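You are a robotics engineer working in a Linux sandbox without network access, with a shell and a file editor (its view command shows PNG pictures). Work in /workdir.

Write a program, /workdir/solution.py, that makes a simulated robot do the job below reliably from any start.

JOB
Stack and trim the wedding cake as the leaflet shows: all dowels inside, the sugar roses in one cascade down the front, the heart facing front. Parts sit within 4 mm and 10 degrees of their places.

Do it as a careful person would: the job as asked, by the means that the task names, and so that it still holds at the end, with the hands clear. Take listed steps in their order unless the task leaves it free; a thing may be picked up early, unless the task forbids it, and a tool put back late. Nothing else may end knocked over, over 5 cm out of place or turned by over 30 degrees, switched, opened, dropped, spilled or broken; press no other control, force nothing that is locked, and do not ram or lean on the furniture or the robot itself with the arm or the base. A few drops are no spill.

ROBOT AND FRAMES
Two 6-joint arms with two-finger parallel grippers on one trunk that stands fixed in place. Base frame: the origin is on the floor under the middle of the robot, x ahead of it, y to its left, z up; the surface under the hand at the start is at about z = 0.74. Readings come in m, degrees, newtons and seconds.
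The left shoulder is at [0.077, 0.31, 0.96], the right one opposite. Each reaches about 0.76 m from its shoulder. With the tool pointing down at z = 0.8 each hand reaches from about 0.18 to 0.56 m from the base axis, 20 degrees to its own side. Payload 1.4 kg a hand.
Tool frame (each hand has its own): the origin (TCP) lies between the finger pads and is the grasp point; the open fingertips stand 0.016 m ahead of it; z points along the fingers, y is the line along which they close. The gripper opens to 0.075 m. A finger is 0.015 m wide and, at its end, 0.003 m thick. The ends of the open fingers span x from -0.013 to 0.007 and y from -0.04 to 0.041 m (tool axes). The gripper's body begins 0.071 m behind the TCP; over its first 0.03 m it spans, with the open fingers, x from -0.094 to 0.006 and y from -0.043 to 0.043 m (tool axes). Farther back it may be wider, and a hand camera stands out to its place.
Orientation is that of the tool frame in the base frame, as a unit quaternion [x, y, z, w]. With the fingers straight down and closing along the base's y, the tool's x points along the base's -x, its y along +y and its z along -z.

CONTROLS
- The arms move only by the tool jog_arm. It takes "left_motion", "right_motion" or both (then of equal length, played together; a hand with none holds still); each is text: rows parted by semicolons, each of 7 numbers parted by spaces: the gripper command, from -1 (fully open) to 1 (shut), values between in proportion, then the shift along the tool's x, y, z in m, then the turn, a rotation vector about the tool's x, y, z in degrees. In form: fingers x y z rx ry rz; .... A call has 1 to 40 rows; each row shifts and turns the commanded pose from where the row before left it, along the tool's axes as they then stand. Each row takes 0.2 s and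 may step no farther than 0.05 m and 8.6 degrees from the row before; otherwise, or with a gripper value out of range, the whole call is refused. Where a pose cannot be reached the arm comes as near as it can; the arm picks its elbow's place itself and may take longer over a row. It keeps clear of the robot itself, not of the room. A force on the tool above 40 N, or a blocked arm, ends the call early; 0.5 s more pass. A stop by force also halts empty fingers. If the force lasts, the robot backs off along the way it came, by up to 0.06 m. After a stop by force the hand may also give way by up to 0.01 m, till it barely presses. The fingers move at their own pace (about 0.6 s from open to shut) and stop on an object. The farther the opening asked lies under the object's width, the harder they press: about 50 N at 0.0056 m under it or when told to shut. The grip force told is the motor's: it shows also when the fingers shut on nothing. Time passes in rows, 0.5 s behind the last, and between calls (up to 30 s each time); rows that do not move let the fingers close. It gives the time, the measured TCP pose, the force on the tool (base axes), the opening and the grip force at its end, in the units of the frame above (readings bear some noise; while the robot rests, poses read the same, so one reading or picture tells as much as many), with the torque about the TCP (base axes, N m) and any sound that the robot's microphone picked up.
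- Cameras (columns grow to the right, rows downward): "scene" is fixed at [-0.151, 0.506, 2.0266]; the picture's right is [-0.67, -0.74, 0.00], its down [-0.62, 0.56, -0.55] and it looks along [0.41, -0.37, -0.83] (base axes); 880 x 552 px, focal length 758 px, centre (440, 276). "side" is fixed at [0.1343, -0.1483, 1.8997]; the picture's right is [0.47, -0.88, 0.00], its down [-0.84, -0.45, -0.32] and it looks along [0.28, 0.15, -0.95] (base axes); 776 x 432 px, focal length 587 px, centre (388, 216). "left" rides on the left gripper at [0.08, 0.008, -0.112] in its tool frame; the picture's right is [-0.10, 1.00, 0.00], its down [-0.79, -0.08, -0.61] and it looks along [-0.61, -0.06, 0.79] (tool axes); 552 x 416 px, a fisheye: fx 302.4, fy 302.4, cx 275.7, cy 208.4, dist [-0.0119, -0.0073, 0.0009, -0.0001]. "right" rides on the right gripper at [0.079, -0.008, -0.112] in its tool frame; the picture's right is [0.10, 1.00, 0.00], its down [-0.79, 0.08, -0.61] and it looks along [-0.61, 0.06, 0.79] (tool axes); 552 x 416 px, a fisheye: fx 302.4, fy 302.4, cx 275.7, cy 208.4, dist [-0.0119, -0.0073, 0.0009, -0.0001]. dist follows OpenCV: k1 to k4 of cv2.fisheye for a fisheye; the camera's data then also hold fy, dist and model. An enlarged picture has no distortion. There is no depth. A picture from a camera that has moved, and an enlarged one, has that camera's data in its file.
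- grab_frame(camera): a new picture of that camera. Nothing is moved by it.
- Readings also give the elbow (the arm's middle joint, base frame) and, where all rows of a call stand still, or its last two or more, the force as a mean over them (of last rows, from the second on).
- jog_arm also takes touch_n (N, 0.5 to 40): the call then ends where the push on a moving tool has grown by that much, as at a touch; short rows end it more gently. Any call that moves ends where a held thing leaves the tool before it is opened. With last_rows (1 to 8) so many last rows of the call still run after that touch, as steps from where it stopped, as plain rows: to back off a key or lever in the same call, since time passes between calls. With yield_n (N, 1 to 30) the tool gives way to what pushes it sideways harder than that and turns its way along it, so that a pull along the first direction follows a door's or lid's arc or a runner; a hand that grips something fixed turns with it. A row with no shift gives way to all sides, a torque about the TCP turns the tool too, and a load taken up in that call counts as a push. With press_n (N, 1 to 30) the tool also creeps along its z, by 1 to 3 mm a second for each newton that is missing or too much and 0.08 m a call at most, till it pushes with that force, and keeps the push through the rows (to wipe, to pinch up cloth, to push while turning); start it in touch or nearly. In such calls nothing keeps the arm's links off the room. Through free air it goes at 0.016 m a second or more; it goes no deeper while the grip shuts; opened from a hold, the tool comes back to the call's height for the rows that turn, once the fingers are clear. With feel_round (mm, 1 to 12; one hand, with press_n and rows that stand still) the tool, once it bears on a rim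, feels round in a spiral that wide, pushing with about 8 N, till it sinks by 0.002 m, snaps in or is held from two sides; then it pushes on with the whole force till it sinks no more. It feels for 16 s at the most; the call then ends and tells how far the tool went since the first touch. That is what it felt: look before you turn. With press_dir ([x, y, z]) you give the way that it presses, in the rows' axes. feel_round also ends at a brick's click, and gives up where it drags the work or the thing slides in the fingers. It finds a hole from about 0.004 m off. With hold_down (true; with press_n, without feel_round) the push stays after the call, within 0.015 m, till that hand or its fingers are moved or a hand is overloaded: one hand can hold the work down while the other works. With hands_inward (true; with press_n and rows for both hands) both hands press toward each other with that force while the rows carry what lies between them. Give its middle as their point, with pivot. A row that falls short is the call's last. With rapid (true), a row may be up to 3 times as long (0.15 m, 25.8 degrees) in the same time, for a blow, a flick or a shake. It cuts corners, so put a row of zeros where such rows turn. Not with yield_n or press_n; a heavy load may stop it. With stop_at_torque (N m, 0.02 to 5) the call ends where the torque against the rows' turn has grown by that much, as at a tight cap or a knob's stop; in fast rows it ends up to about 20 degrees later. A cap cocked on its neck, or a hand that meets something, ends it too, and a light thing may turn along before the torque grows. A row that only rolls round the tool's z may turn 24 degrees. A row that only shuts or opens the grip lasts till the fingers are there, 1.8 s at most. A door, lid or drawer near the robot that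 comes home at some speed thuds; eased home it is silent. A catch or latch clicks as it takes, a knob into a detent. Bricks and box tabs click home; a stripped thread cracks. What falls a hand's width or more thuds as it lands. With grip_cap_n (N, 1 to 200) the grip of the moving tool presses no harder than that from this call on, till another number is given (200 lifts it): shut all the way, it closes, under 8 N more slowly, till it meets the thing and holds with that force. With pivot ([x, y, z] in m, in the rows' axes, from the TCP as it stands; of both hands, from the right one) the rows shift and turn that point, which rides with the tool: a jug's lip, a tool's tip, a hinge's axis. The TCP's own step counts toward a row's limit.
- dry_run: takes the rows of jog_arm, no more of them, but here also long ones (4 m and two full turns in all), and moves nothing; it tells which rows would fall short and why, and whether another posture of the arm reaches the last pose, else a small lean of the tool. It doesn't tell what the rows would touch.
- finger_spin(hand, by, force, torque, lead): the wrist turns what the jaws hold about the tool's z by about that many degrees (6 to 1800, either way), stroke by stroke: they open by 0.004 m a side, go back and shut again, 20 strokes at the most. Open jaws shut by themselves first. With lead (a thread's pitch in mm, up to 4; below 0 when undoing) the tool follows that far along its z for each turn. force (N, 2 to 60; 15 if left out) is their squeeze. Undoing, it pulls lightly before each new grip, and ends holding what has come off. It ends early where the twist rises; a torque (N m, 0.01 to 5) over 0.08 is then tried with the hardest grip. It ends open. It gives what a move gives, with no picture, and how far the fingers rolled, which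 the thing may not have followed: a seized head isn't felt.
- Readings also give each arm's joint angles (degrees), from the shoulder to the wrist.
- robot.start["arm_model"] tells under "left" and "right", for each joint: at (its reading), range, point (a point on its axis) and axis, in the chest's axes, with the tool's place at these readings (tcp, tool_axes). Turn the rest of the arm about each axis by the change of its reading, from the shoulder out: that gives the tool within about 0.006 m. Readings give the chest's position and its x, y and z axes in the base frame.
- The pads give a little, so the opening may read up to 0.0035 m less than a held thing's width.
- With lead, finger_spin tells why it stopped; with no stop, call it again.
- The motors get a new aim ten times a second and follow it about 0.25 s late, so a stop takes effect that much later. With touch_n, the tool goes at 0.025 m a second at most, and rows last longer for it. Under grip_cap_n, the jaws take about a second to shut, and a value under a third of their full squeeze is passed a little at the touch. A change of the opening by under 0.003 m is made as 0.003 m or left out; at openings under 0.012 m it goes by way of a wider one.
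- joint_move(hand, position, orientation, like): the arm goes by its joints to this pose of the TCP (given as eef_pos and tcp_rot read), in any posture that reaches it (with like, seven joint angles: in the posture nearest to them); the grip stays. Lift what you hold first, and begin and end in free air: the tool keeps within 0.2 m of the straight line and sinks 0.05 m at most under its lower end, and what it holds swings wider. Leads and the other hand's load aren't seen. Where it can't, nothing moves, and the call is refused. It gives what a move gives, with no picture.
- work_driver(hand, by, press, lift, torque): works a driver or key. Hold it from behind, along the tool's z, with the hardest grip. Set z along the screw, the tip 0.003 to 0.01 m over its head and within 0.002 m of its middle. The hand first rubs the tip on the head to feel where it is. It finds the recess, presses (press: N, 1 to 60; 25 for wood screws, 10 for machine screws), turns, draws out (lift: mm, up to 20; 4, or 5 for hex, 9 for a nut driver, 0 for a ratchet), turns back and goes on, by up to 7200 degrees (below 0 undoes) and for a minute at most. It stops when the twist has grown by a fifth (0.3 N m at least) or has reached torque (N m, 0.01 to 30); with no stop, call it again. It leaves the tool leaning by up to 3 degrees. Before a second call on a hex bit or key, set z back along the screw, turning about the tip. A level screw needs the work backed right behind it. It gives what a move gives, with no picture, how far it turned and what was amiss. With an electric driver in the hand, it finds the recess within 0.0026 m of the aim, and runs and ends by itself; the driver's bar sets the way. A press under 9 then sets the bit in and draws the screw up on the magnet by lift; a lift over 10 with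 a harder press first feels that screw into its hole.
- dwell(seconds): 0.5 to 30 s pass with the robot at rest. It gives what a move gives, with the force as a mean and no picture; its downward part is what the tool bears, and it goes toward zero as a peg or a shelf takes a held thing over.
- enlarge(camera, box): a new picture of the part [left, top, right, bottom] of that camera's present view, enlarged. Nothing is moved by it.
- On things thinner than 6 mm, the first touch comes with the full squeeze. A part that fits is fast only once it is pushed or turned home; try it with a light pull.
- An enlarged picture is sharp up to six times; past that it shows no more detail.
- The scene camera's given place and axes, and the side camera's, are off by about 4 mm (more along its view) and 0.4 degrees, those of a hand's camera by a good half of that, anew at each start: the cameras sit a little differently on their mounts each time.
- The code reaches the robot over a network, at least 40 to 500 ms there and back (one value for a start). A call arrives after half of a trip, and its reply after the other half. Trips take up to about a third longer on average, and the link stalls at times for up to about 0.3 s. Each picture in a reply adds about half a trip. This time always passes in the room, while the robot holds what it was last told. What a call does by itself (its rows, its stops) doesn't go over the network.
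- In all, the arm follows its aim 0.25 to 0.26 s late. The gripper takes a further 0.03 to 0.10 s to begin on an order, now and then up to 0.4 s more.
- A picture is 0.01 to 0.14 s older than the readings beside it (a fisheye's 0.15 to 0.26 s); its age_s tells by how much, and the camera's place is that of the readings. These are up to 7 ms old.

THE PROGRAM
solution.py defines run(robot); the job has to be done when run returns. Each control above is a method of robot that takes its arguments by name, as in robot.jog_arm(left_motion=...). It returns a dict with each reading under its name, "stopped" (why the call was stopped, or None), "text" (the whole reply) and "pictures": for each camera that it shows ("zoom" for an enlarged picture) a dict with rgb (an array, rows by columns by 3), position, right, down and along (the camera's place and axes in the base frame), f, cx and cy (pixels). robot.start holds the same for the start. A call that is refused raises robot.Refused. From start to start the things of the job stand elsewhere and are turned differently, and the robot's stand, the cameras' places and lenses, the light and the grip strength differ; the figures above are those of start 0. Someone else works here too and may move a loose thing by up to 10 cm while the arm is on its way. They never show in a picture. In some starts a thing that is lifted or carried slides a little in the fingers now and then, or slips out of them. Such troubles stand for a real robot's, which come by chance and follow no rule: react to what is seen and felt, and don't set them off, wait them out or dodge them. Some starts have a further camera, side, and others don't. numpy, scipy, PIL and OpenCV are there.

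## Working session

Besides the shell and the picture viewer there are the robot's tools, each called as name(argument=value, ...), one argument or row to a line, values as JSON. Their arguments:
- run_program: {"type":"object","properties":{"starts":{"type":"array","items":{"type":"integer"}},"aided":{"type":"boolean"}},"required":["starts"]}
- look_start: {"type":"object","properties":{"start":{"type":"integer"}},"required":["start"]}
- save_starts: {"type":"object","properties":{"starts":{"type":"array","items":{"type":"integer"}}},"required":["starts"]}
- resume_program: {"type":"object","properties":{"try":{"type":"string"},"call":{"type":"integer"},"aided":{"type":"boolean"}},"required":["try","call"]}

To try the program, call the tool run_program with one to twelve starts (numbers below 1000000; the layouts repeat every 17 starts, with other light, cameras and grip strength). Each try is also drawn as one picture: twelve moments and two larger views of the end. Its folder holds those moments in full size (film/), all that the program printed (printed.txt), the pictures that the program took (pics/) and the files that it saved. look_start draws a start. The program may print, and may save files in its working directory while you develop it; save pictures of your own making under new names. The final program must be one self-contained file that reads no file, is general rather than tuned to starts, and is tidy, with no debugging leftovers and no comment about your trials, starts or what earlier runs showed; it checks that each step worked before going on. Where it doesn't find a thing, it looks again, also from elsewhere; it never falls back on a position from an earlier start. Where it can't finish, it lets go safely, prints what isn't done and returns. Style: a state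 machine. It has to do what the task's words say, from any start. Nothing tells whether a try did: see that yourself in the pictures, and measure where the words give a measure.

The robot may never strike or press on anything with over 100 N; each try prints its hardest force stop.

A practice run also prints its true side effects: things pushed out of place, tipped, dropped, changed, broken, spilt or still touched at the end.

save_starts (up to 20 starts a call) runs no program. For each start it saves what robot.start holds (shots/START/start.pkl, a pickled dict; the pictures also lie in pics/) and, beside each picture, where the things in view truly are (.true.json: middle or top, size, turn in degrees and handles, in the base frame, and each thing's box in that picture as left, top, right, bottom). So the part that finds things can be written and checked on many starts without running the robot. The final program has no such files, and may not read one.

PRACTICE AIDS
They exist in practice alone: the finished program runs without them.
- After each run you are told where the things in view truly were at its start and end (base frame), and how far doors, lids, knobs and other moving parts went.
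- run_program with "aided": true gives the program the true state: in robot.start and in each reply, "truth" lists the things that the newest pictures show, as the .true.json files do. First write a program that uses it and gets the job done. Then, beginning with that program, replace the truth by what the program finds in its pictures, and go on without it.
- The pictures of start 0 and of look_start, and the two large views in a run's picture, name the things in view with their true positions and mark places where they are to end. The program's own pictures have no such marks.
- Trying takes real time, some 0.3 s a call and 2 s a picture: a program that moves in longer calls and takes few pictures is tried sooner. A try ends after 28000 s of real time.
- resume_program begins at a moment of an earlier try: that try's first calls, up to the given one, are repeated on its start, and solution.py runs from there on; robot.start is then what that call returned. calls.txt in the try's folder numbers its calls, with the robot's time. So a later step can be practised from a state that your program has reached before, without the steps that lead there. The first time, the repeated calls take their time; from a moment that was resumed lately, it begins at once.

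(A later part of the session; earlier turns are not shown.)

run_program(
  starts=[1225,1226,1227,1228,1229,1242,1243,1244,1245,1246,1247,1248],
)

```text
start 1225: the program ran to its end; ended at 1035 s after 606 calls; force stops 0; side effects: none; picture: runs/063_start1225/film.png
truly, at the start (base frame, m): long dowel middle [0.52, 0.478, 0.786], turned -85.0 degrees; long dowel middle [0.524, 0.428, 0.786], turned -85.0 degrees; long dowel middle [0.528, 0.378, 0.786], turned -85.0 degrees; long dowel middle [0.532, 0.328, 0.786], turned -85.0 degrees; medium cake tier middle [0.319, 0.457, 0.786], turned -129.0 degrees; short dowel middle [0.472, 0.449, 0.777], turned -85.0 degrees; short dowel middle [0.476, 0.399, 0.777], turned -85.0 degrees; short dowel middle [0.481, 0.349, 0.777], turned -85.0 degrees; small cake tier middle [0.381, -0.116, 0.78], turned -17.0 degrees; blue sugar rose middle [0.54, -0.088, 0.775], turned -92.0 degrees; pink sugar rose middle [0.538, -0.148, 0.775], turned -92.0 degrees; blue sugar rose middle [0.535, -0.208, 0.775], turned -92.0 degrees; pink sugar rose middle [0.485, -0.116, 0.775], turned -92.0 degrees; blue sugar rose middle [0.482, -0.176, 0.775], turned -92.0 degrees; heart topper middle [0.539, -0.322, 0.78], turned 102.0 degrees; sugar flower block middle [0.511, -0.147, 0.754], turned -92.0 degrees
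truly, at the end (base frame, m): long dowel middle [0.367, 0.133, 0.812], turned -135.0 degrees; long dowel middle [0.432, 0.067, 0.812], turned -146.0 degrees; long dowel middle [0.433, 0.133, 0.812], turned -105.0 degrees; long dowel middle [0.367, 0.067, 0.812], turned -130.0 degrees; medium cake tier middle [0.4, 0.1, 0.896], turned -89.0 degrees; short dowel middle [0.386, 0.124, 0.883], turned -168.0 degrees; short dowel middle [0.429, 0.101, 0.883], turned -131.0 degrees; short dowel middle [0.386, 0.075, 0.883], turned -102.0 degrees; small cake tier middle [0.4, 0.1, 0.952], turned 0.0 degrees; blue sugar rose middle [0.35, 0.173, 0.847], turned -136.0 degrees; pink sugar rose middle [0.343, 0.093, 0.909], turned -99.0 degrees; blue sugar rose middle [0.312, 0.093, 0.847], turned -100.0 degrees; pink sugar rose middle [0.321, 0.138, 0.847], turned -91.0 degrees; blue sugar rose middle [0.363, 0.055, 0.909], turned -58.0 degrees; heart topper middle [0.4, 0.1, 1.008], turned -90.0 degrees; dowel block middle [0.501, 0.401, 0.754], turned -85.0 degrees
The cake is finished.

start 1226: the program ran to its end; ended at 914 s after 615 calls; force stops 0; side effects: none; picture: runs/063_start1226/film.png
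truly, at the start (base frame, m): long dowel middle [0.616, 0.224, 0.786], turned -100.0 degrees; long dowel middle [0.607, 0.175, 0.786], turned -100.0 degrees; long dowel middle [0.598, 0.126, 0.786], turned -100.0 degrees; long dowel middle [0.589, 0.077, 0.786], turned -100.0 degrees; medium cake tier middle [0.36, 0.12, 0.786], turned -84.0 degrees; short dowel middle [0.562, 0.208, 0.777], turned -100.0 degrees; short dowel middle [0.554, 0.159, 0.777], turned -100.0 degrees; short dowel middle [0.545, 0.11, 0.777], turned -100.0 degrees; small cake tier middle [0.315, -0.431, 0.78], turned -31.0 degrees; blue sugar rose middle [0.529, -0.319, 0.775], turned -115.0 degrees; pink sugar rose middle [0.504, -0.373, 0.775], turned -115.0 degrees; blue sugar rose middle [0.478, -0.427, 0.775], turned -115.0 degrees; pink sugar rose middle [0.468, -0.323, 0.775], turned -115.0 degrees; blue sugar rose middle [0.442, -0.377, 0.775], turned -115.0 degrees; heart topper middle [0.588, -0.499, 0.78], turned 169.0 degrees; large cake tier middle [0.45, -0.1, 0.81], turned -90.0 degrees
truly, at the end (base frame, m): long dowel middle [0.417, -0.068, 0.812], turned -140.0 degrees; long dowel middle [0.483, -0.068, 0.812], turned -133.0 degrees; long dowel middle [0.417, -0.132, 0.812], turned -130.0 degrees; long dowel middle [0.483, -0.132, 0.812], turned -136.0 degrees; medium cake tier middle [0.45, -0.1, 0.896], turned -89.0 degrees; short dowel middle [0.478, -0.099, 0.883], turned -118.0 degrees; short dowel middle [0.436, -0.076, 0.883], turned -130.0 degrees; short dowel middle [0.436, -0.125, 0.883], turned -60.0 degrees; small cake tier middle [0.45, -0.1, 0.952], turned 92.0 degrees; blue sugar rose middle [0.362, -0.107, 0.847], turned -109.0 degrees; pink sugar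 rose middle [0.371, -0.061, 0.847], turned -129.0 degrees; blue sugar rose middle [0.4, -0.027, 0.847], turned -141.0 degrees; pink sugar rose middle [0.393, -0.108, 0.909], turned -98.0 degrees; blue sugar rose middle [0.414, -0.146, 0.909], turned -49.0 degrees; heart topper middle [0.45, -0.1, 1.008], turned -88.0 degrees; sugar flower block middle [0.479, -0.361, 0.754], turned -115.0 degrees
The cake is finished.

start 1227: the program ran to its end; ended at 1089 s after 645 calls; force stops 0; side effects: none; picture: runs/063_start1227/film.png
truly, at the start (base frame, m): long dowel middle [0.512, 0.267, 0.786], turned -76.0 degrees; long dowel middle [0.524, 0.219, 0.786], turned -76.0 degrees; long dowel middle [0.535, 0.17, 0.786], turned -76.0 degrees; long dowel middle [0.547, 0.122, 0.786], turned -76.0 degrees; medium cake tier middle [0.3, 0.215, 0.786], turned 161.0 degrees; short dowel middle [0.469, 0.231, 0.777], turned -76.0 degrees; short dowel middle [0.481, 0.183, 0.777], turned -76.0 degrees; short dowel middle [0.493, 0.134, 0.777], turned -76.0 degrees; small cake tier middle [0.364, -0.358, 0.78], turned 102.0 degrees; blue sugar rose middle [0.545, -0.265, 0.775], turned -81.0 degrees; pink sugar rose middle [0.555, -0.324, 0.775], turned -81.0 degrees; blue sugar rose middle [0.565, -0.383, 0.775], turned -81.0 degrees; pink sugar rose middle [0.497, -0.303, 0.775], turned -81.0 degrees; blue sugar rose middle [0.507, -0.362, 0.775], turned -81.0 degrees; heart topper middle [0.504, -0.502, 0.78], turned -68.0 degrees; large cake tier middle [0.4, -0.1, 0.81], turned -90.0 degrees
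truly, at the end (base frame, m): long dowel middle [0.432, -0.132, 0.812], turned -131.0 degrees; long dowel middle [0.433, -0.067, 0.812], turned -107.0 degrees; long dowel middle [0.367, -0.133, 0.812], turned -123.0 degrees; long dowel middle [0.367, -0.067, 0.812], turned -110.0 degrees; medium cake tier middle [0.4, -0.101, 0.896], turned -89.0 degrees; short dowel middle [0.429, -0.1, 0.883], turned -103.0 degrees; short dowel middle [0.386, -0.076, 0.883], turned -121.0 degrees; short dowel middle [0.386, -0.126, 0.883], turned -48.0 degrees; small cake tier middle [0.4, -0.101, 0.952], turned 180.0 degrees; blue sugar rose middle [0.364, -0.146, 0.909], turned -29.0 degrees; pink sugar rose middle [0.343, -0.108, 0.909], turned -70.0 degrees; blue sugar rose middle [0.35, -0.027, 0.847], turned -111.0 degrees; pink sugar rose middle [0.321, -0.061, 0.847], turned -100.0 degrees; blue sugar rose middle [0.313, -0.107, 0.847], turned -70.0 degrees; heart topper middle [0.4, -0.101, 1.008], turned 91.0 degrees; sugar flower block middle [0.526, -0.328, 0.754], turned -80.0 degrees
The cake is finished.

start 1228: the program ran to its end; ended at 974 s after 728 calls; force stops 0; side effects: none; picture: runs/063_start1228/film.png
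truly, at the start (base frame, m): long dowel middle [0.618, 0.209, 0.786], turned -101.0 degrees; long dowel middle [0.609, 0.16, 0.786], turned -101.0 degrees; long dowel middle [0.6, 0.111, 0.786], turned -101.0 degrees; long dowel middle [0.591, 0.062, 0.786], turned -101.0 degrees; medium cake tier middle [0.323, 0.122, 0.786], turned -16.0 degrees; short dowel middle [0.565, 0.194, 0.777], turned -101.0 degrees; short dowel middle [0.555, 0.144, 0.777], turned -101.0 degrees; short dowel middle [0.546, 0.095, 0.777], turned -101.0 degrees; small cake tier middle [0.505, -0.52, 0.78], turned -160.0 degrees; blue sugar rose middle [0.447, -0.273, 0.775], turned -99.0 degrees; pink sugar rose middle [0.438, -0.332, 0.775], turned -99.0 degrees; blue sugar rose middle [0.429, -0.392, 0.775], turned -99.0 degrees; pink sugar rose middle [0.389, -0.295, 0.775], turned -99.0 degrees; blue sugar rose middle [0.38, -0.354, 0.775], turned -99.0 degrees; heart topper middle [0.602, -0.362, 0.78], turned -16.0 degrees; sugar flower block middle [0.412, -0.328, 0.754], turned -99.0 degrees
truly, at the end (base frame, m): long dowel middle [0.483, -0.068, 0.812], turned -133.0 degrees; long dowel middle [0.417, -0.132, 0.812], turned -140.0 degrees; long dowel middle [0.483, -0.133, 0.812], turned -140.0 degrees; long dowel middle [0.418, -0.068, 0.812], turned -131.0 degrees; medium cake tier middle [0.45, -0.1, 0.896], turned -89.0 degrees; short dowel middle [0.479, -0.1, 0.883], turned -133.0 degrees; short dowel middle [0.435, -0.074, 0.883], turned -137.0 degrees; short dowel middle [0.435, -0.125, 0.883], turned -59.0 degrees; small cake tier middle [0.45, -0.1, 0.952], turned -90.0 degrees; blue sugar rose middle [0.4, -0.028, 0.847], turned -140.0 degrees; pink sugar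 rose middle [0.37, -0.061, 0.847], turned -110.0 degrees; blue sugar rose middle [0.362, -0.107, 0.847], turned -79.0 degrees; pink sugar rose middle [0.392, -0.107, 0.909], turned -110.0 degrees; blue sugar rose middle [0.413, -0.145, 0.909], turned 2.0 degrees; heart topper middle [0.45, -0.1, 1.008], turned 91.0 degrees; sugar flower block middle [0.411, -0.328, 0.754], turned -99.0 degrees
In step 'enter': the short dowel is not seen over the cake.
The cake is finished.

start 1229: the program ran to its end; ended at 868 s after 585 calls; force stops 0; side effects: none; picture: runs/063_start1229/film.png
truly, at the start (base frame, m): long dowel middle [0.589, 0.253, 0.786], turned -88.0 degrees; long dowel middle [0.59, 0.203, 0.786], turned -88.0 degrees; long dowel middle [0.592, 0.153, 0.786], turned -88.0 degrees; long dowel middle [0.593, 0.103, 0.786], turned -88.0 degrees; medium cake tier middle [0.38, 0.254, 0.786], turned -130.0 degrees; short dowel middle [0.54, 0.227, 0.777], turned -88.0 degrees; short dowel middle [0.541, 0.177, 0.777], turned -88.0 degrees; short dowel middle [0.542, 0.127, 0.777], turned -88.0 degrees; small cake tier middle [0.309, -0.436, 0.78], turned -84.0 degrees; blue sugar rose middle [0.591, -0.295, 0.775], turned -104.0 degrees; pink sugar rose middle [0.576, -0.353, 0.775], turned -104.0 degrees; blue sugar rose middle [0.561, -0.411, 0.775], turned -104.0 degrees; pink sugar rose middle [0.531, -0.31, 0.775], turned -104.0 degrees; blue sugar rose middle [0.516, -0.368, 0.775], turned -104.0 degrees; heart topper middle [0.384, -0.337, 0.78], turned -122.0 degrees; large cake tier middle [0.45, -0.1, 0.81], turned -90.0 degrees
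truly, at the end (base frame, m): long dowel middle [0.417, -0.067, 0.812], turned -130.0 degrees; long dowel middle [0.417, -0.133, 0.812], turned -129.0 degrees; long dowel middle [0.482, -0.132, 0.812], turned -140.0 degrees; long dowel middle [0.483, -0.068, 0.812], turned -108.0 degrees; medium cake tier middle [0.45, -0.1, 0.896], turned -90.0 degrees; short dowel middle [0.479, -0.1, 0.883], turned -123.0 degrees; short dowel middle [0.436, -0.075, 0.883], turned -134.0 degrees; short dowel middle [0.436, -0.125, 0.883], turned -58.0 degrees; small cake tier middle [0.45, -0.1, 0.952], turned 2.0 degrees; blue sugar rose middle [0.362, -0.106, 0.847], turned -102.0 degrees; pink sugar rose middle [0.371, -0.062, 0.847], turned -119.0 degrees; blue sugar rose middle [0.401, -0.028, 0.847], turned -130.0 degrees; pink sugar rose middle [0.393, -0.106, 0.909], turned -72.0 degrees; blue sugar rose middle [0.413, -0.144, 0.909], turned -71.0 degrees; heart topper middle [0.45, -0.1, 1.008], turned -88.0 degrees; sugar flower block middle [0.547, -0.346, 0.754], turned -104.0 degrees
The cake is finished.

start 1242: the program ran to its end; ended at 923 s after 612 calls; force stops 0; side effects: none; picture: runs/063_start1242/film.png
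truly, at the start (base frame, m): long dowel middle [0.52, 0.478, 0.786], turned -85.0 degrees; long dowel middle [0.524, 0.428, 0.786], turned -85.0 degrees; long dowel middle [0.528, 0.378, 0.786], turned -85.0 degrees; long dowel middle [0.532, 0.328, 0.786], turned -85.0 degrees; medium cake tier middle [0.319, 0.457, 0.786], turned -129.0 degrees; short dowel middle [0.472, 0.449, 0.777], turned -85.0 degrees; short dowel middle [0.476, 0.399, 0.777], turned -85.0 degrees; short dowel middle [0.481, 0.349, 0.777], turned -85.0 degrees; small cake tier middle [0.381, -0.116, 0.78], turned -17.0 degrees; blue sugar rose middle [0.54, -0.088, 0.775], turned -92.0 degrees; pink sugar rose middle [0.538, -0.148, 0.775], turned -92.0 degrees; blue sugar rose middle [0.535, -0.208, 0.775], turned -92.0 degrees; pink sugar rose middle [0.485, -0.116, 0.775], turned -92.0 degrees; blue sugar rose middle [0.482, -0.176, 0.775], turned -92.0 degrees; heart topper middle [0.539, -0.322, 0.78], turned 102.0 degrees; sugar flower block middle [0.511, -0.147, 0.754], turned -92.0 degrees
truly, at the end (base frame, m): long dowel middle [0.367, 0.133, 0.812], turned -139.0 degrees; long dowel middle [0.433, 0.068, 0.812], turned -133.0 degrees; long dowel middle [0.433, 0.133, 0.812], turned -109.0 degrees; long dowel middle [0.367, 0.067, 0.812], turned -135.0 degrees; medium cake tier middle [0.4, 0.1, 0.896], turned -89.0 degrees; short dowel middle [0.385, 0.124, 0.883], turned -168.0 degrees; short dowel middle [0.43, 0.101, 0.883], turned -131.0 degrees; short dowel middle [0.386, 0.075, 0.883], turned -110.0 degrees; small cake tier middle [0.4, 0.1, 0.952], turned 0.0 degrees; blue sugar rose middle [0.35, 0.174, 0.847], turned -140.0 degrees; pink sugar rose middle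 [0.343, 0.093, 0.909], turned -98.0 degrees; blue sugar rose middle [0.312, 0.093, 0.847], turned -101.0 degrees; pink sugar rose middle [0.321, 0.139, 0.847], turned -90.0 degrees; blue sugar rose middle [0.364, 0.055, 0.909], turned -58.0 degrees; heart topper middle [0.4, 0.1, 1.008], turned -89.0 degrees; dowel block middle [0.5, 0.401, 0.754], turned -85.0 degrees
The cake is finished.

start 1243: the program ran to its end; ended at 921 s after 686 calls; force stops 0; side effects: none; picture: runs/063_start1243/film.png
truly, at the start (base frame, m): long dowel middle [0.616, 0.224, 0.786], turned -100.0 degrees; long dowel middle [0.607, 0.175, 0.786], turned -100.0 degrees; long dowel middle [0.598, 0.126, 0.786], turned -100.0 degrees; long dowel middle [0.589, 0.077, 0.786], turned -100.0 degrees; medium cake tier middle [0.36, 0.12, 0.786], turned -84.0 degrees; short dowel middle [0.562, 0.208, 0.777], turned -100.0 degrees; short dowel middle [0.554, 0.159, 0.777], turned -100.0 degrees; short dowel middle [0.545, 0.11, 0.777], turned -100.0 degrees; small cake tier middle [0.315, -0.431, 0.78], turned -31.0 degrees; blue sugar rose middle [0.529, -0.319, 0.775], turned -115.0 degrees; pink sugar rose middle [0.504, -0.373, 0.775], turned -115.0 degrees; blue sugar rose middle [0.478, -0.427, 0.775], turned -115.0 degrees; pink sugar rose middle [0.468, -0.323, 0.775], turned -115.0 degrees; blue sugar rose middle [0.442, -0.377, 0.775], turned -115.0 degrees; heart topper middle [0.588, -0.499, 0.78], turned 169.0 degrees; large cake tier middle [0.45, -0.1, 0.81], turned -90.0 degrees
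truly, at the end (base frame, m): long dowel middle [0.417, -0.068, 0.812], turned -137.0 degrees; long dowel middle [0.482, -0.133, 0.812], turned -150.0 degrees; long dowel middle [0.417, -0.133, 0.812], turned -132.0 degrees; long dowel middle [0.483, -0.067, 0.812], turned -117.0 degrees; medium cake tier middle [0.45, -0.1, 0.896], turned -89.0 degrees; short dowel middle [0.436, -0.126, 0.883], turned -58.0 degrees; small cake tier middle [0.45, -0.1, 0.952], turned 90.0 degrees; blue sugar rose middle [0.363, -0.106, 0.847], turned -106.0 degrees; pink sugar rose middle [0.37, -0.061, 0.847], turned -128.0 degrees; blue sugar rose middle [0.401, -0.027, 0.847], turned -139.0 degrees; pink sugar rose middle [0.393, -0.109, 0.909], turned -102.0 degrees; blue sugar rose middle [0.413, -0.145, 0.909], turned -50.0 degrees; heart topper middle [0.45, -0.1, 1.008], turned -90.0 degrees; sugar flower block middle [0.48, -0.361, 0.754], turned -115.0 degrees
The cake is finished.

start 1244: the program ran to its end; ended at 928 s after 666 calls; force stops 0; side effects: none; picture: runs/063_start1244/film.png
truly, at the start (base frame, m): long dowel middle [0.512, 0.267, 0.786], turned -76.0 degrees; long dowel middle [0.524, 0.219, 0.786], turned -76.0 degrees; long dowel middle [0.535, 0.17, 0.786], turned -76.0 degrees; long dowel middle [0.547, 0.122, 0.786], turned -76.0 degrees; medium cake tier middle [0.3, 0.215, 0.786], turned 161.0 degrees; short dowel middle [0.469, 0.231, 0.777], turned -76.0 degrees; short dowel middle [0.481, 0.183, 0.777], turned -76.0 degrees; short dowel middle [0.493, 0.134, 0.777], turned -76.0 degrees; small cake tier middle [0.364, -0.358, 0.78], turned 102.0 degrees; blue sugar rose middle [0.545, -0.265, 0.775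], turned -81.0 degrees; pink sugar rose middle [0.555, -0.324, 0.775], turned -81.0 degrees; blue sugar rose middle [0.565, -0.383, 0.775], turned -81.0 degrees; pink sugar rose middle [0.497, -0.303, 0.775], turned -81.0 degrees; blue sugar rose middle [0.507, -0.362, 0.775], turned -81.0 degrees; heart topper middle [0.504, -0.502, 0.78], turned -68.0 degrees; sugar flower block middle [0.528, -0.328, 0.754], turned -81.0 degrees
truly, at the end (base frame, m): long dowel middle [0.432, -0.132, 0.812], turned -133.0 degrees; long dowel middle [0.432, -0.067, 0.812], turned -100.0 degrees; long dowel middle [0.368, -0.133, 0.812], turned -104.0 degrees; medium cake tier middle [0.4, -0.1, 0.896], turned -88.0 degrees; small cake tier middle [0.401, -0.1, 0.952], turned -178.0 degrees; blue sugar rose middle [0.312, -0.106, 0.847], turned -90.0 degrees; pink sugar rose middle [0.321, -0.061, 0.847], turned -100.0 degrees; blue sugar rose middle [0.351, -0.026, 0.847], turned -110.0 degrees; pink sugar rose middle [0.343, -0.108, 0.909], turned -68.0 degrees; blue sugar rose middle [0.365, -0.145, 0.909], turned -18.0 degrees; heart topper middle [0.4, -0.099, 1.008], turned 92.0 degrees; sugar flower block middle [0.527, -0.328, 0.754], turned -81.0 degrees; large cake tier middle [0.4, -0.1, 0.81], turned -90.0 degrees; dowel block middle [0.504, 0.189, 0.754], turned -77.0 degrees
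The cake is finished.

start 1245: the program ran to its end; ended at 916 s after 680 calls; force stops 0; side effects: none; picture: runs/063_start1245/film.png
truly, at the start (base frame, m): long dowel middle [0.618, 0.209, 0.786], turned -101.0 degrees; long dowel middle [0.609, 0.16, 0.786], turned -101.0 degrees; long dowel middle [0.6, 0.111, 0.786], turned -101.0 degrees; long dowel middle [0.591, 0.062, 0.786], turned -101.0 degrees; medium cake tier middle [0.323, 0.122, 0.786], turned -16.0 degrees; short dowel middle [0.565, 0.194, 0.777], turned -101.0 degrees; short dowel middle [0.555, 0.144, 0.777], turned -101.0 degrees; short dowel middle [0.546, 0.095, 0.777], turned -101.0 degrees; small cake tier middle [0.505, -0.52, 0.78], turned -160.0 degrees; blue sugar rose middle [0.447, -0.273, 0.775], turned -99.0 degrees; pink sugar rose middle [0.438, -0.332, 0.775], turned -99.0 degrees; blue sugar rose middle [0.429, -0.392, 0.775], turned -99.0 degrees; pink sugar rose middle [0.389, -0.295, 0.775], turned -99.0 degrees; blue sugar rose middle [0.38, -0.354, 0.775], turned -99.0 degrees; heart topper middle [0.602, -0.362, 0.78], turned -16.0 degrees; large cake tier middle [0.45, -0.1, 0.81], turned -90.0 degrees
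truly, at the end (base frame, m): long dowel middle [0.482, -0.067, 0.812], turned -131.0 degrees; long dowel middle [0.417, -0.133, 0.812], turned -141.0 degrees; long dowel middle [0.483, -0.132, 0.812], turned -137.0 degrees; long dowel middle [0.417, -0.068, 0.812], turned -131.0 degrees; medium cake tier middle [0.45, -0.101, 0.896], turned -89.0 degrees; short dowel middle [0.479, -0.1, 0.883], turned -119.0 degrees; short dowel middle [0.435, -0.075, 0.883], turned -174.0 degrees; short dowel middle [0.436, -0.126, 0.883], turned -48.0 degrees; small cake tier middle [0.45, -0.1, 0.952], turned -90.0 degrees; blue sugar rose middle [0.401, -0.027, 0.847], turned -141.0 degrees; pink sugar rose middle [0.37, -0.061, 0.847], turned -121.0 degrees; blue sugar rose middle [0.362, -0.106, 0.847], turned -90.0 degrees; pink sugar rose middle [0.392, -0.107, 0.909], turned -108.0 degrees; blue sugar rose middle [0.414, -0.145, 0.909], turned -8.0 degrees; heart topper middle [0.45, -0.101, 1.008], turned 90.0 degrees; sugar flower block middle [0.411, -0.328, 0.754], turned -99.0 degrees
The cake is finished.

start 1246: the program ran to its end; ended at 798 s after 630 calls; force stops 0; side effects: none; picture: runs/063_start1246/film.png
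truly, at the start (base frame, m): long dowel middle [0.589, 0.253, 0.786], turned -88.0 degrees; long dowel middle [0.59, 0.203, 0.786], turned -88.0 degrees; long dowel middle [0.592, 0.153, 0.786], turned -88.0 degrees; long dowel middle [0.593, 0.103, 0.786], turned -88.0 degrees; medium cake tier middle [0.38, 0.254, 0.786], turned -130.0 degrees; short dowel middle [0.54, 0.227, 0.777], turned -88.0 degrees; short dowel middle [0.541, 0.177, 0.777], turned -88.0 degrees; short dowel middle [0.542, 0.127, 0.777], turned -88.0 degrees; small cake tier middle [0.309, -0.436, 0.78], turned -84.0 degrees; blue sugar rose middle [0.591, -0.295, 0.775], turned -104.0 degrees; pink sugar rose middle [0.576, -0.353, 0.775], turned -104.0 degrees; blue sugar rose middle [0.561, -0.411, 0.775], turned -104.0 degrees; pink sugar rose middle [0.531, -0.31, 0.775], turned -104.0 degrees; blue sugar rose middle [0.516, -0.368, 0.775], turned -104.0 degrees; heart topper middle [0.384, -0.337, 0.78], turned -122.0 degrees; sugar flower block middle [0.55, -0.346, 0.754], turned -104.0 degrees
truly, at the end (base frame, m): long dowel middle [0.417, -0.067, 0.812], turned -129.0 degrees; long dowel middle [0.418, -0.132, 0.812], turned -136.0 degrees; long dowel middle [0.483, -0.132, 0.812], turned -139.0 degrees; long dowel middle [0.482, -0.068, 0.812], turned -111.0 degrees; medium cake tier middle [0.45, -0.1, 0.896], turned -91.0 degrees; short dowel middle [0.479, -0.1, 0.883], turned -110.0 degrees; short dowel middle [0.436, -0.073, 0.883], turned -126.0 degrees; short dowel middle [0.435, -0.124, 0.883], turned -61.0 degrees; small cake tier middle [0.451, -0.099, 0.952], turned -1.0 degrees; blue sugar rose middle [0.363, -0.106, 0.847], turned -91.0 degrees; pink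 sugar rose middle [0.371, -0.062, 0.847], turned -121.0 degrees; blue sugar rose middle [0.401, -0.027, 0.847], turned -130.0 degrees; pink sugar rose middle [0.393, -0.105, 0.909], turned -67.0 degrees; blue sugar rose middle [0.413, -0.143, 0.909], turned -71.0 degrees; heart topper middle [0.451, -0.1, 1.008], turned -90.0 degrees; sugar flower block middle [0.548, -0.346, 0.754], turned -104.0 degrees
The cake is finished.

start 1247: the program ran to its end; ended at 864 s after 600 calls; force stops 0; side effects: none; picture: runs/063_start1247/film.png
truly, at the start (base frame, m): long dowel middle [0.549, 0.301, 0.786], turned -86.0 degrees; long dowel middle [0.552, 0.251, 0.786], turned -86.0 degrees; long dowel middle [0.556, 0.201, 0.786], turned -86.0 degrees; long dowel middle [0.559, 0.151, 0.786], turned -86.0 degrees; medium cake tier middle [0.324, 0.238, 0.786], turned -18.0 degrees; short dowel middle [0.501, 0.272, 0.777], turned -86.0 degrees; short dowel middle [0.504, 0.223, 0.777], turned -86.0 degrees; short dowel middle [0.507, 0.173, 0.777], turned -86.0 degrees; small cake tier middle [0.374, -0.364, 0.78], turned 82.0 degrees; blue sugar rose middle [0.532, -0.226, 0.775], turned -76.0 degrees; pink sugar rose middle [0.546, -0.285, 0.775], turned -76.0 degrees; blue sugar rose middle [0.56, -0.343, 0.775], turned -76.0 degrees; pink sugar rose middle [0.487, -0.268, 0.775], turned -76.0 degrees; blue sugar rose middle [0.501, -0.326, 0.775], turned -76.0 degrees; heart topper middle [0.251, -0.439, 0.78], turned 58.0 degrees; sugar flower block middle [0.52, -0.291, 0.754], turned -76.0 degrees
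truly, at the end (base frame, m): long dowel middle [0.367, -0.017, 0.812], turned -135.0 degrees; long dowel middle [0.432, -0.081, 0.812], turned -135.0 degrees; long dowel middle [0.431, -0.016, 0.812], turned -107.0 degrees; long dowel middle [0.368, -0.081, 0.812], turned -120.0 degrees; medium cake tier middle [0.4, -0.049, 0.896], turned -87.0 degrees; short dowel middle [0.388, -0.074, 0.883], turned -160.0 degrees; short dowel middle [0.383, -0.025, 0.883], turned -134.0 degrees; short dowel middle [0.429, -0.046, 0.883], turned -99.0 degrees; small cake tier middle [0.401, -0.049, 0.952], turned -176.0 degrees; blue sugar rose middle [0.366, -0.095, 0.909], turned -26.0 degrees; pink sugar rose middle [0.32, -0.012, 0.847], turned -99.0 degrees; blue sugar rose middle [0.35, 0.023, 0.847], turned -105.0 degrees; pink sugar rose middle [0.343, -0.059, 0.909], turned -67.0 degrees; blue sugar rose middle [0.312, -0.056, 0.847], turned -60.0 degrees; heart topper middle [0.4, -0.048, 1.008], turned -86.0 degrees; sugar flower block middle [0.518, -0.291, 0.754], turned -76.0 degrees
The cake is finished.

start 1248: the program ran to its end; ended at 854 s after 675 calls; force stops 0; side effects: none; picture: runs/063_start1248/film.png
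truly, at the start (base frame, m): long dowel middle [0.527, 0.374, 0.786], turned -93.0 degrees; long dowel middle [0.524, 0.324, 0.786], turned -93.0 degrees; long dowel middle [0.522, 0.274, 0.786], turned -93.0 degrees; long dowel middle [0.519, 0.224, 0.786], turned -93.0 degrees; medium cake tier middle [0.352, 0.268, 0.786], turned -174.0 degrees; short dowel middle [0.476, 0.352, 0.777], turned -93.0 degrees; short dowel middle [0.473, 0.302, 0.777], turned -93.0 degrees; short dowel middle [0.471, 0.252, 0.777], turned -93.0 degrees; small cake tier middle [0.392, -0.224, 0.78], turned -102.0 degrees; blue sugar rose middle [0.573, -0.135, 0.775], turned -91.0 degrees; pink sugar rose middle [0.572, -0.195, 0.775], turned -91.0 degrees; blue sugar rose middle [0.571, -0.255, 0.775], turned -91.0 degrees; pink sugar rose middle [0.518, -0.164, 0.775], turned -91.0 degrees; blue sugar rose middle [0.517, -0.224, 0.775], turned -91.0 degrees; heart topper middle [0.615, -0.325, 0.78], turned -160.0 degrees; dowel block middle [0.498, 0.3, 0.754], turned -93.0 degrees
truly, at the end (base frame, m): long dowel middle [0.433, 0.018, 0.812], turned -139.0 degrees; long dowel middle [0.432, 0.083, 0.812], turned -134.0 degrees; long dowel middle [0.368, 0.018, 0.812], turned -130.0 degrees; long dowel middle [0.367, 0.082, 0.812], turned -109.0 degrees; medium cake tier middle [0.4, 0.05, 0.896], turned -91.0 degrees; short dowel middle [0.429, 0.049, 0.883], turned -127.0 degrees; short dowel middle [0.386, 0.076, 0.883], turned -159.0 degrees; short dowel middle [0.385, 0.025, 0.883], turned -179.0 degrees; small cake tier middle [0.4, 0.051, 0.952], turned -90.0 degrees; blue sugar rose middle [0.312, 0.043, 0.847], turned -98.0 degrees; pink sugar rose middle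 [0.32, 0.088, 0.847], turned -120.0 degrees; blue sugar rose middle [0.362, 0.007, 0.909], turned -52.0 degrees; pink sugar rose middle [0.341, 0.045, 0.909], turned -101.0 degrees; blue sugar rose middle [0.35, 0.123, 0.847], turned -102.0 degrees; heart topper middle [0.4, 0.051, 1.008], turned -90.0 degrees; dowel block middle [0.497, 0.3, 0.754], turned -93.0 degrees
The cake is finished.
```

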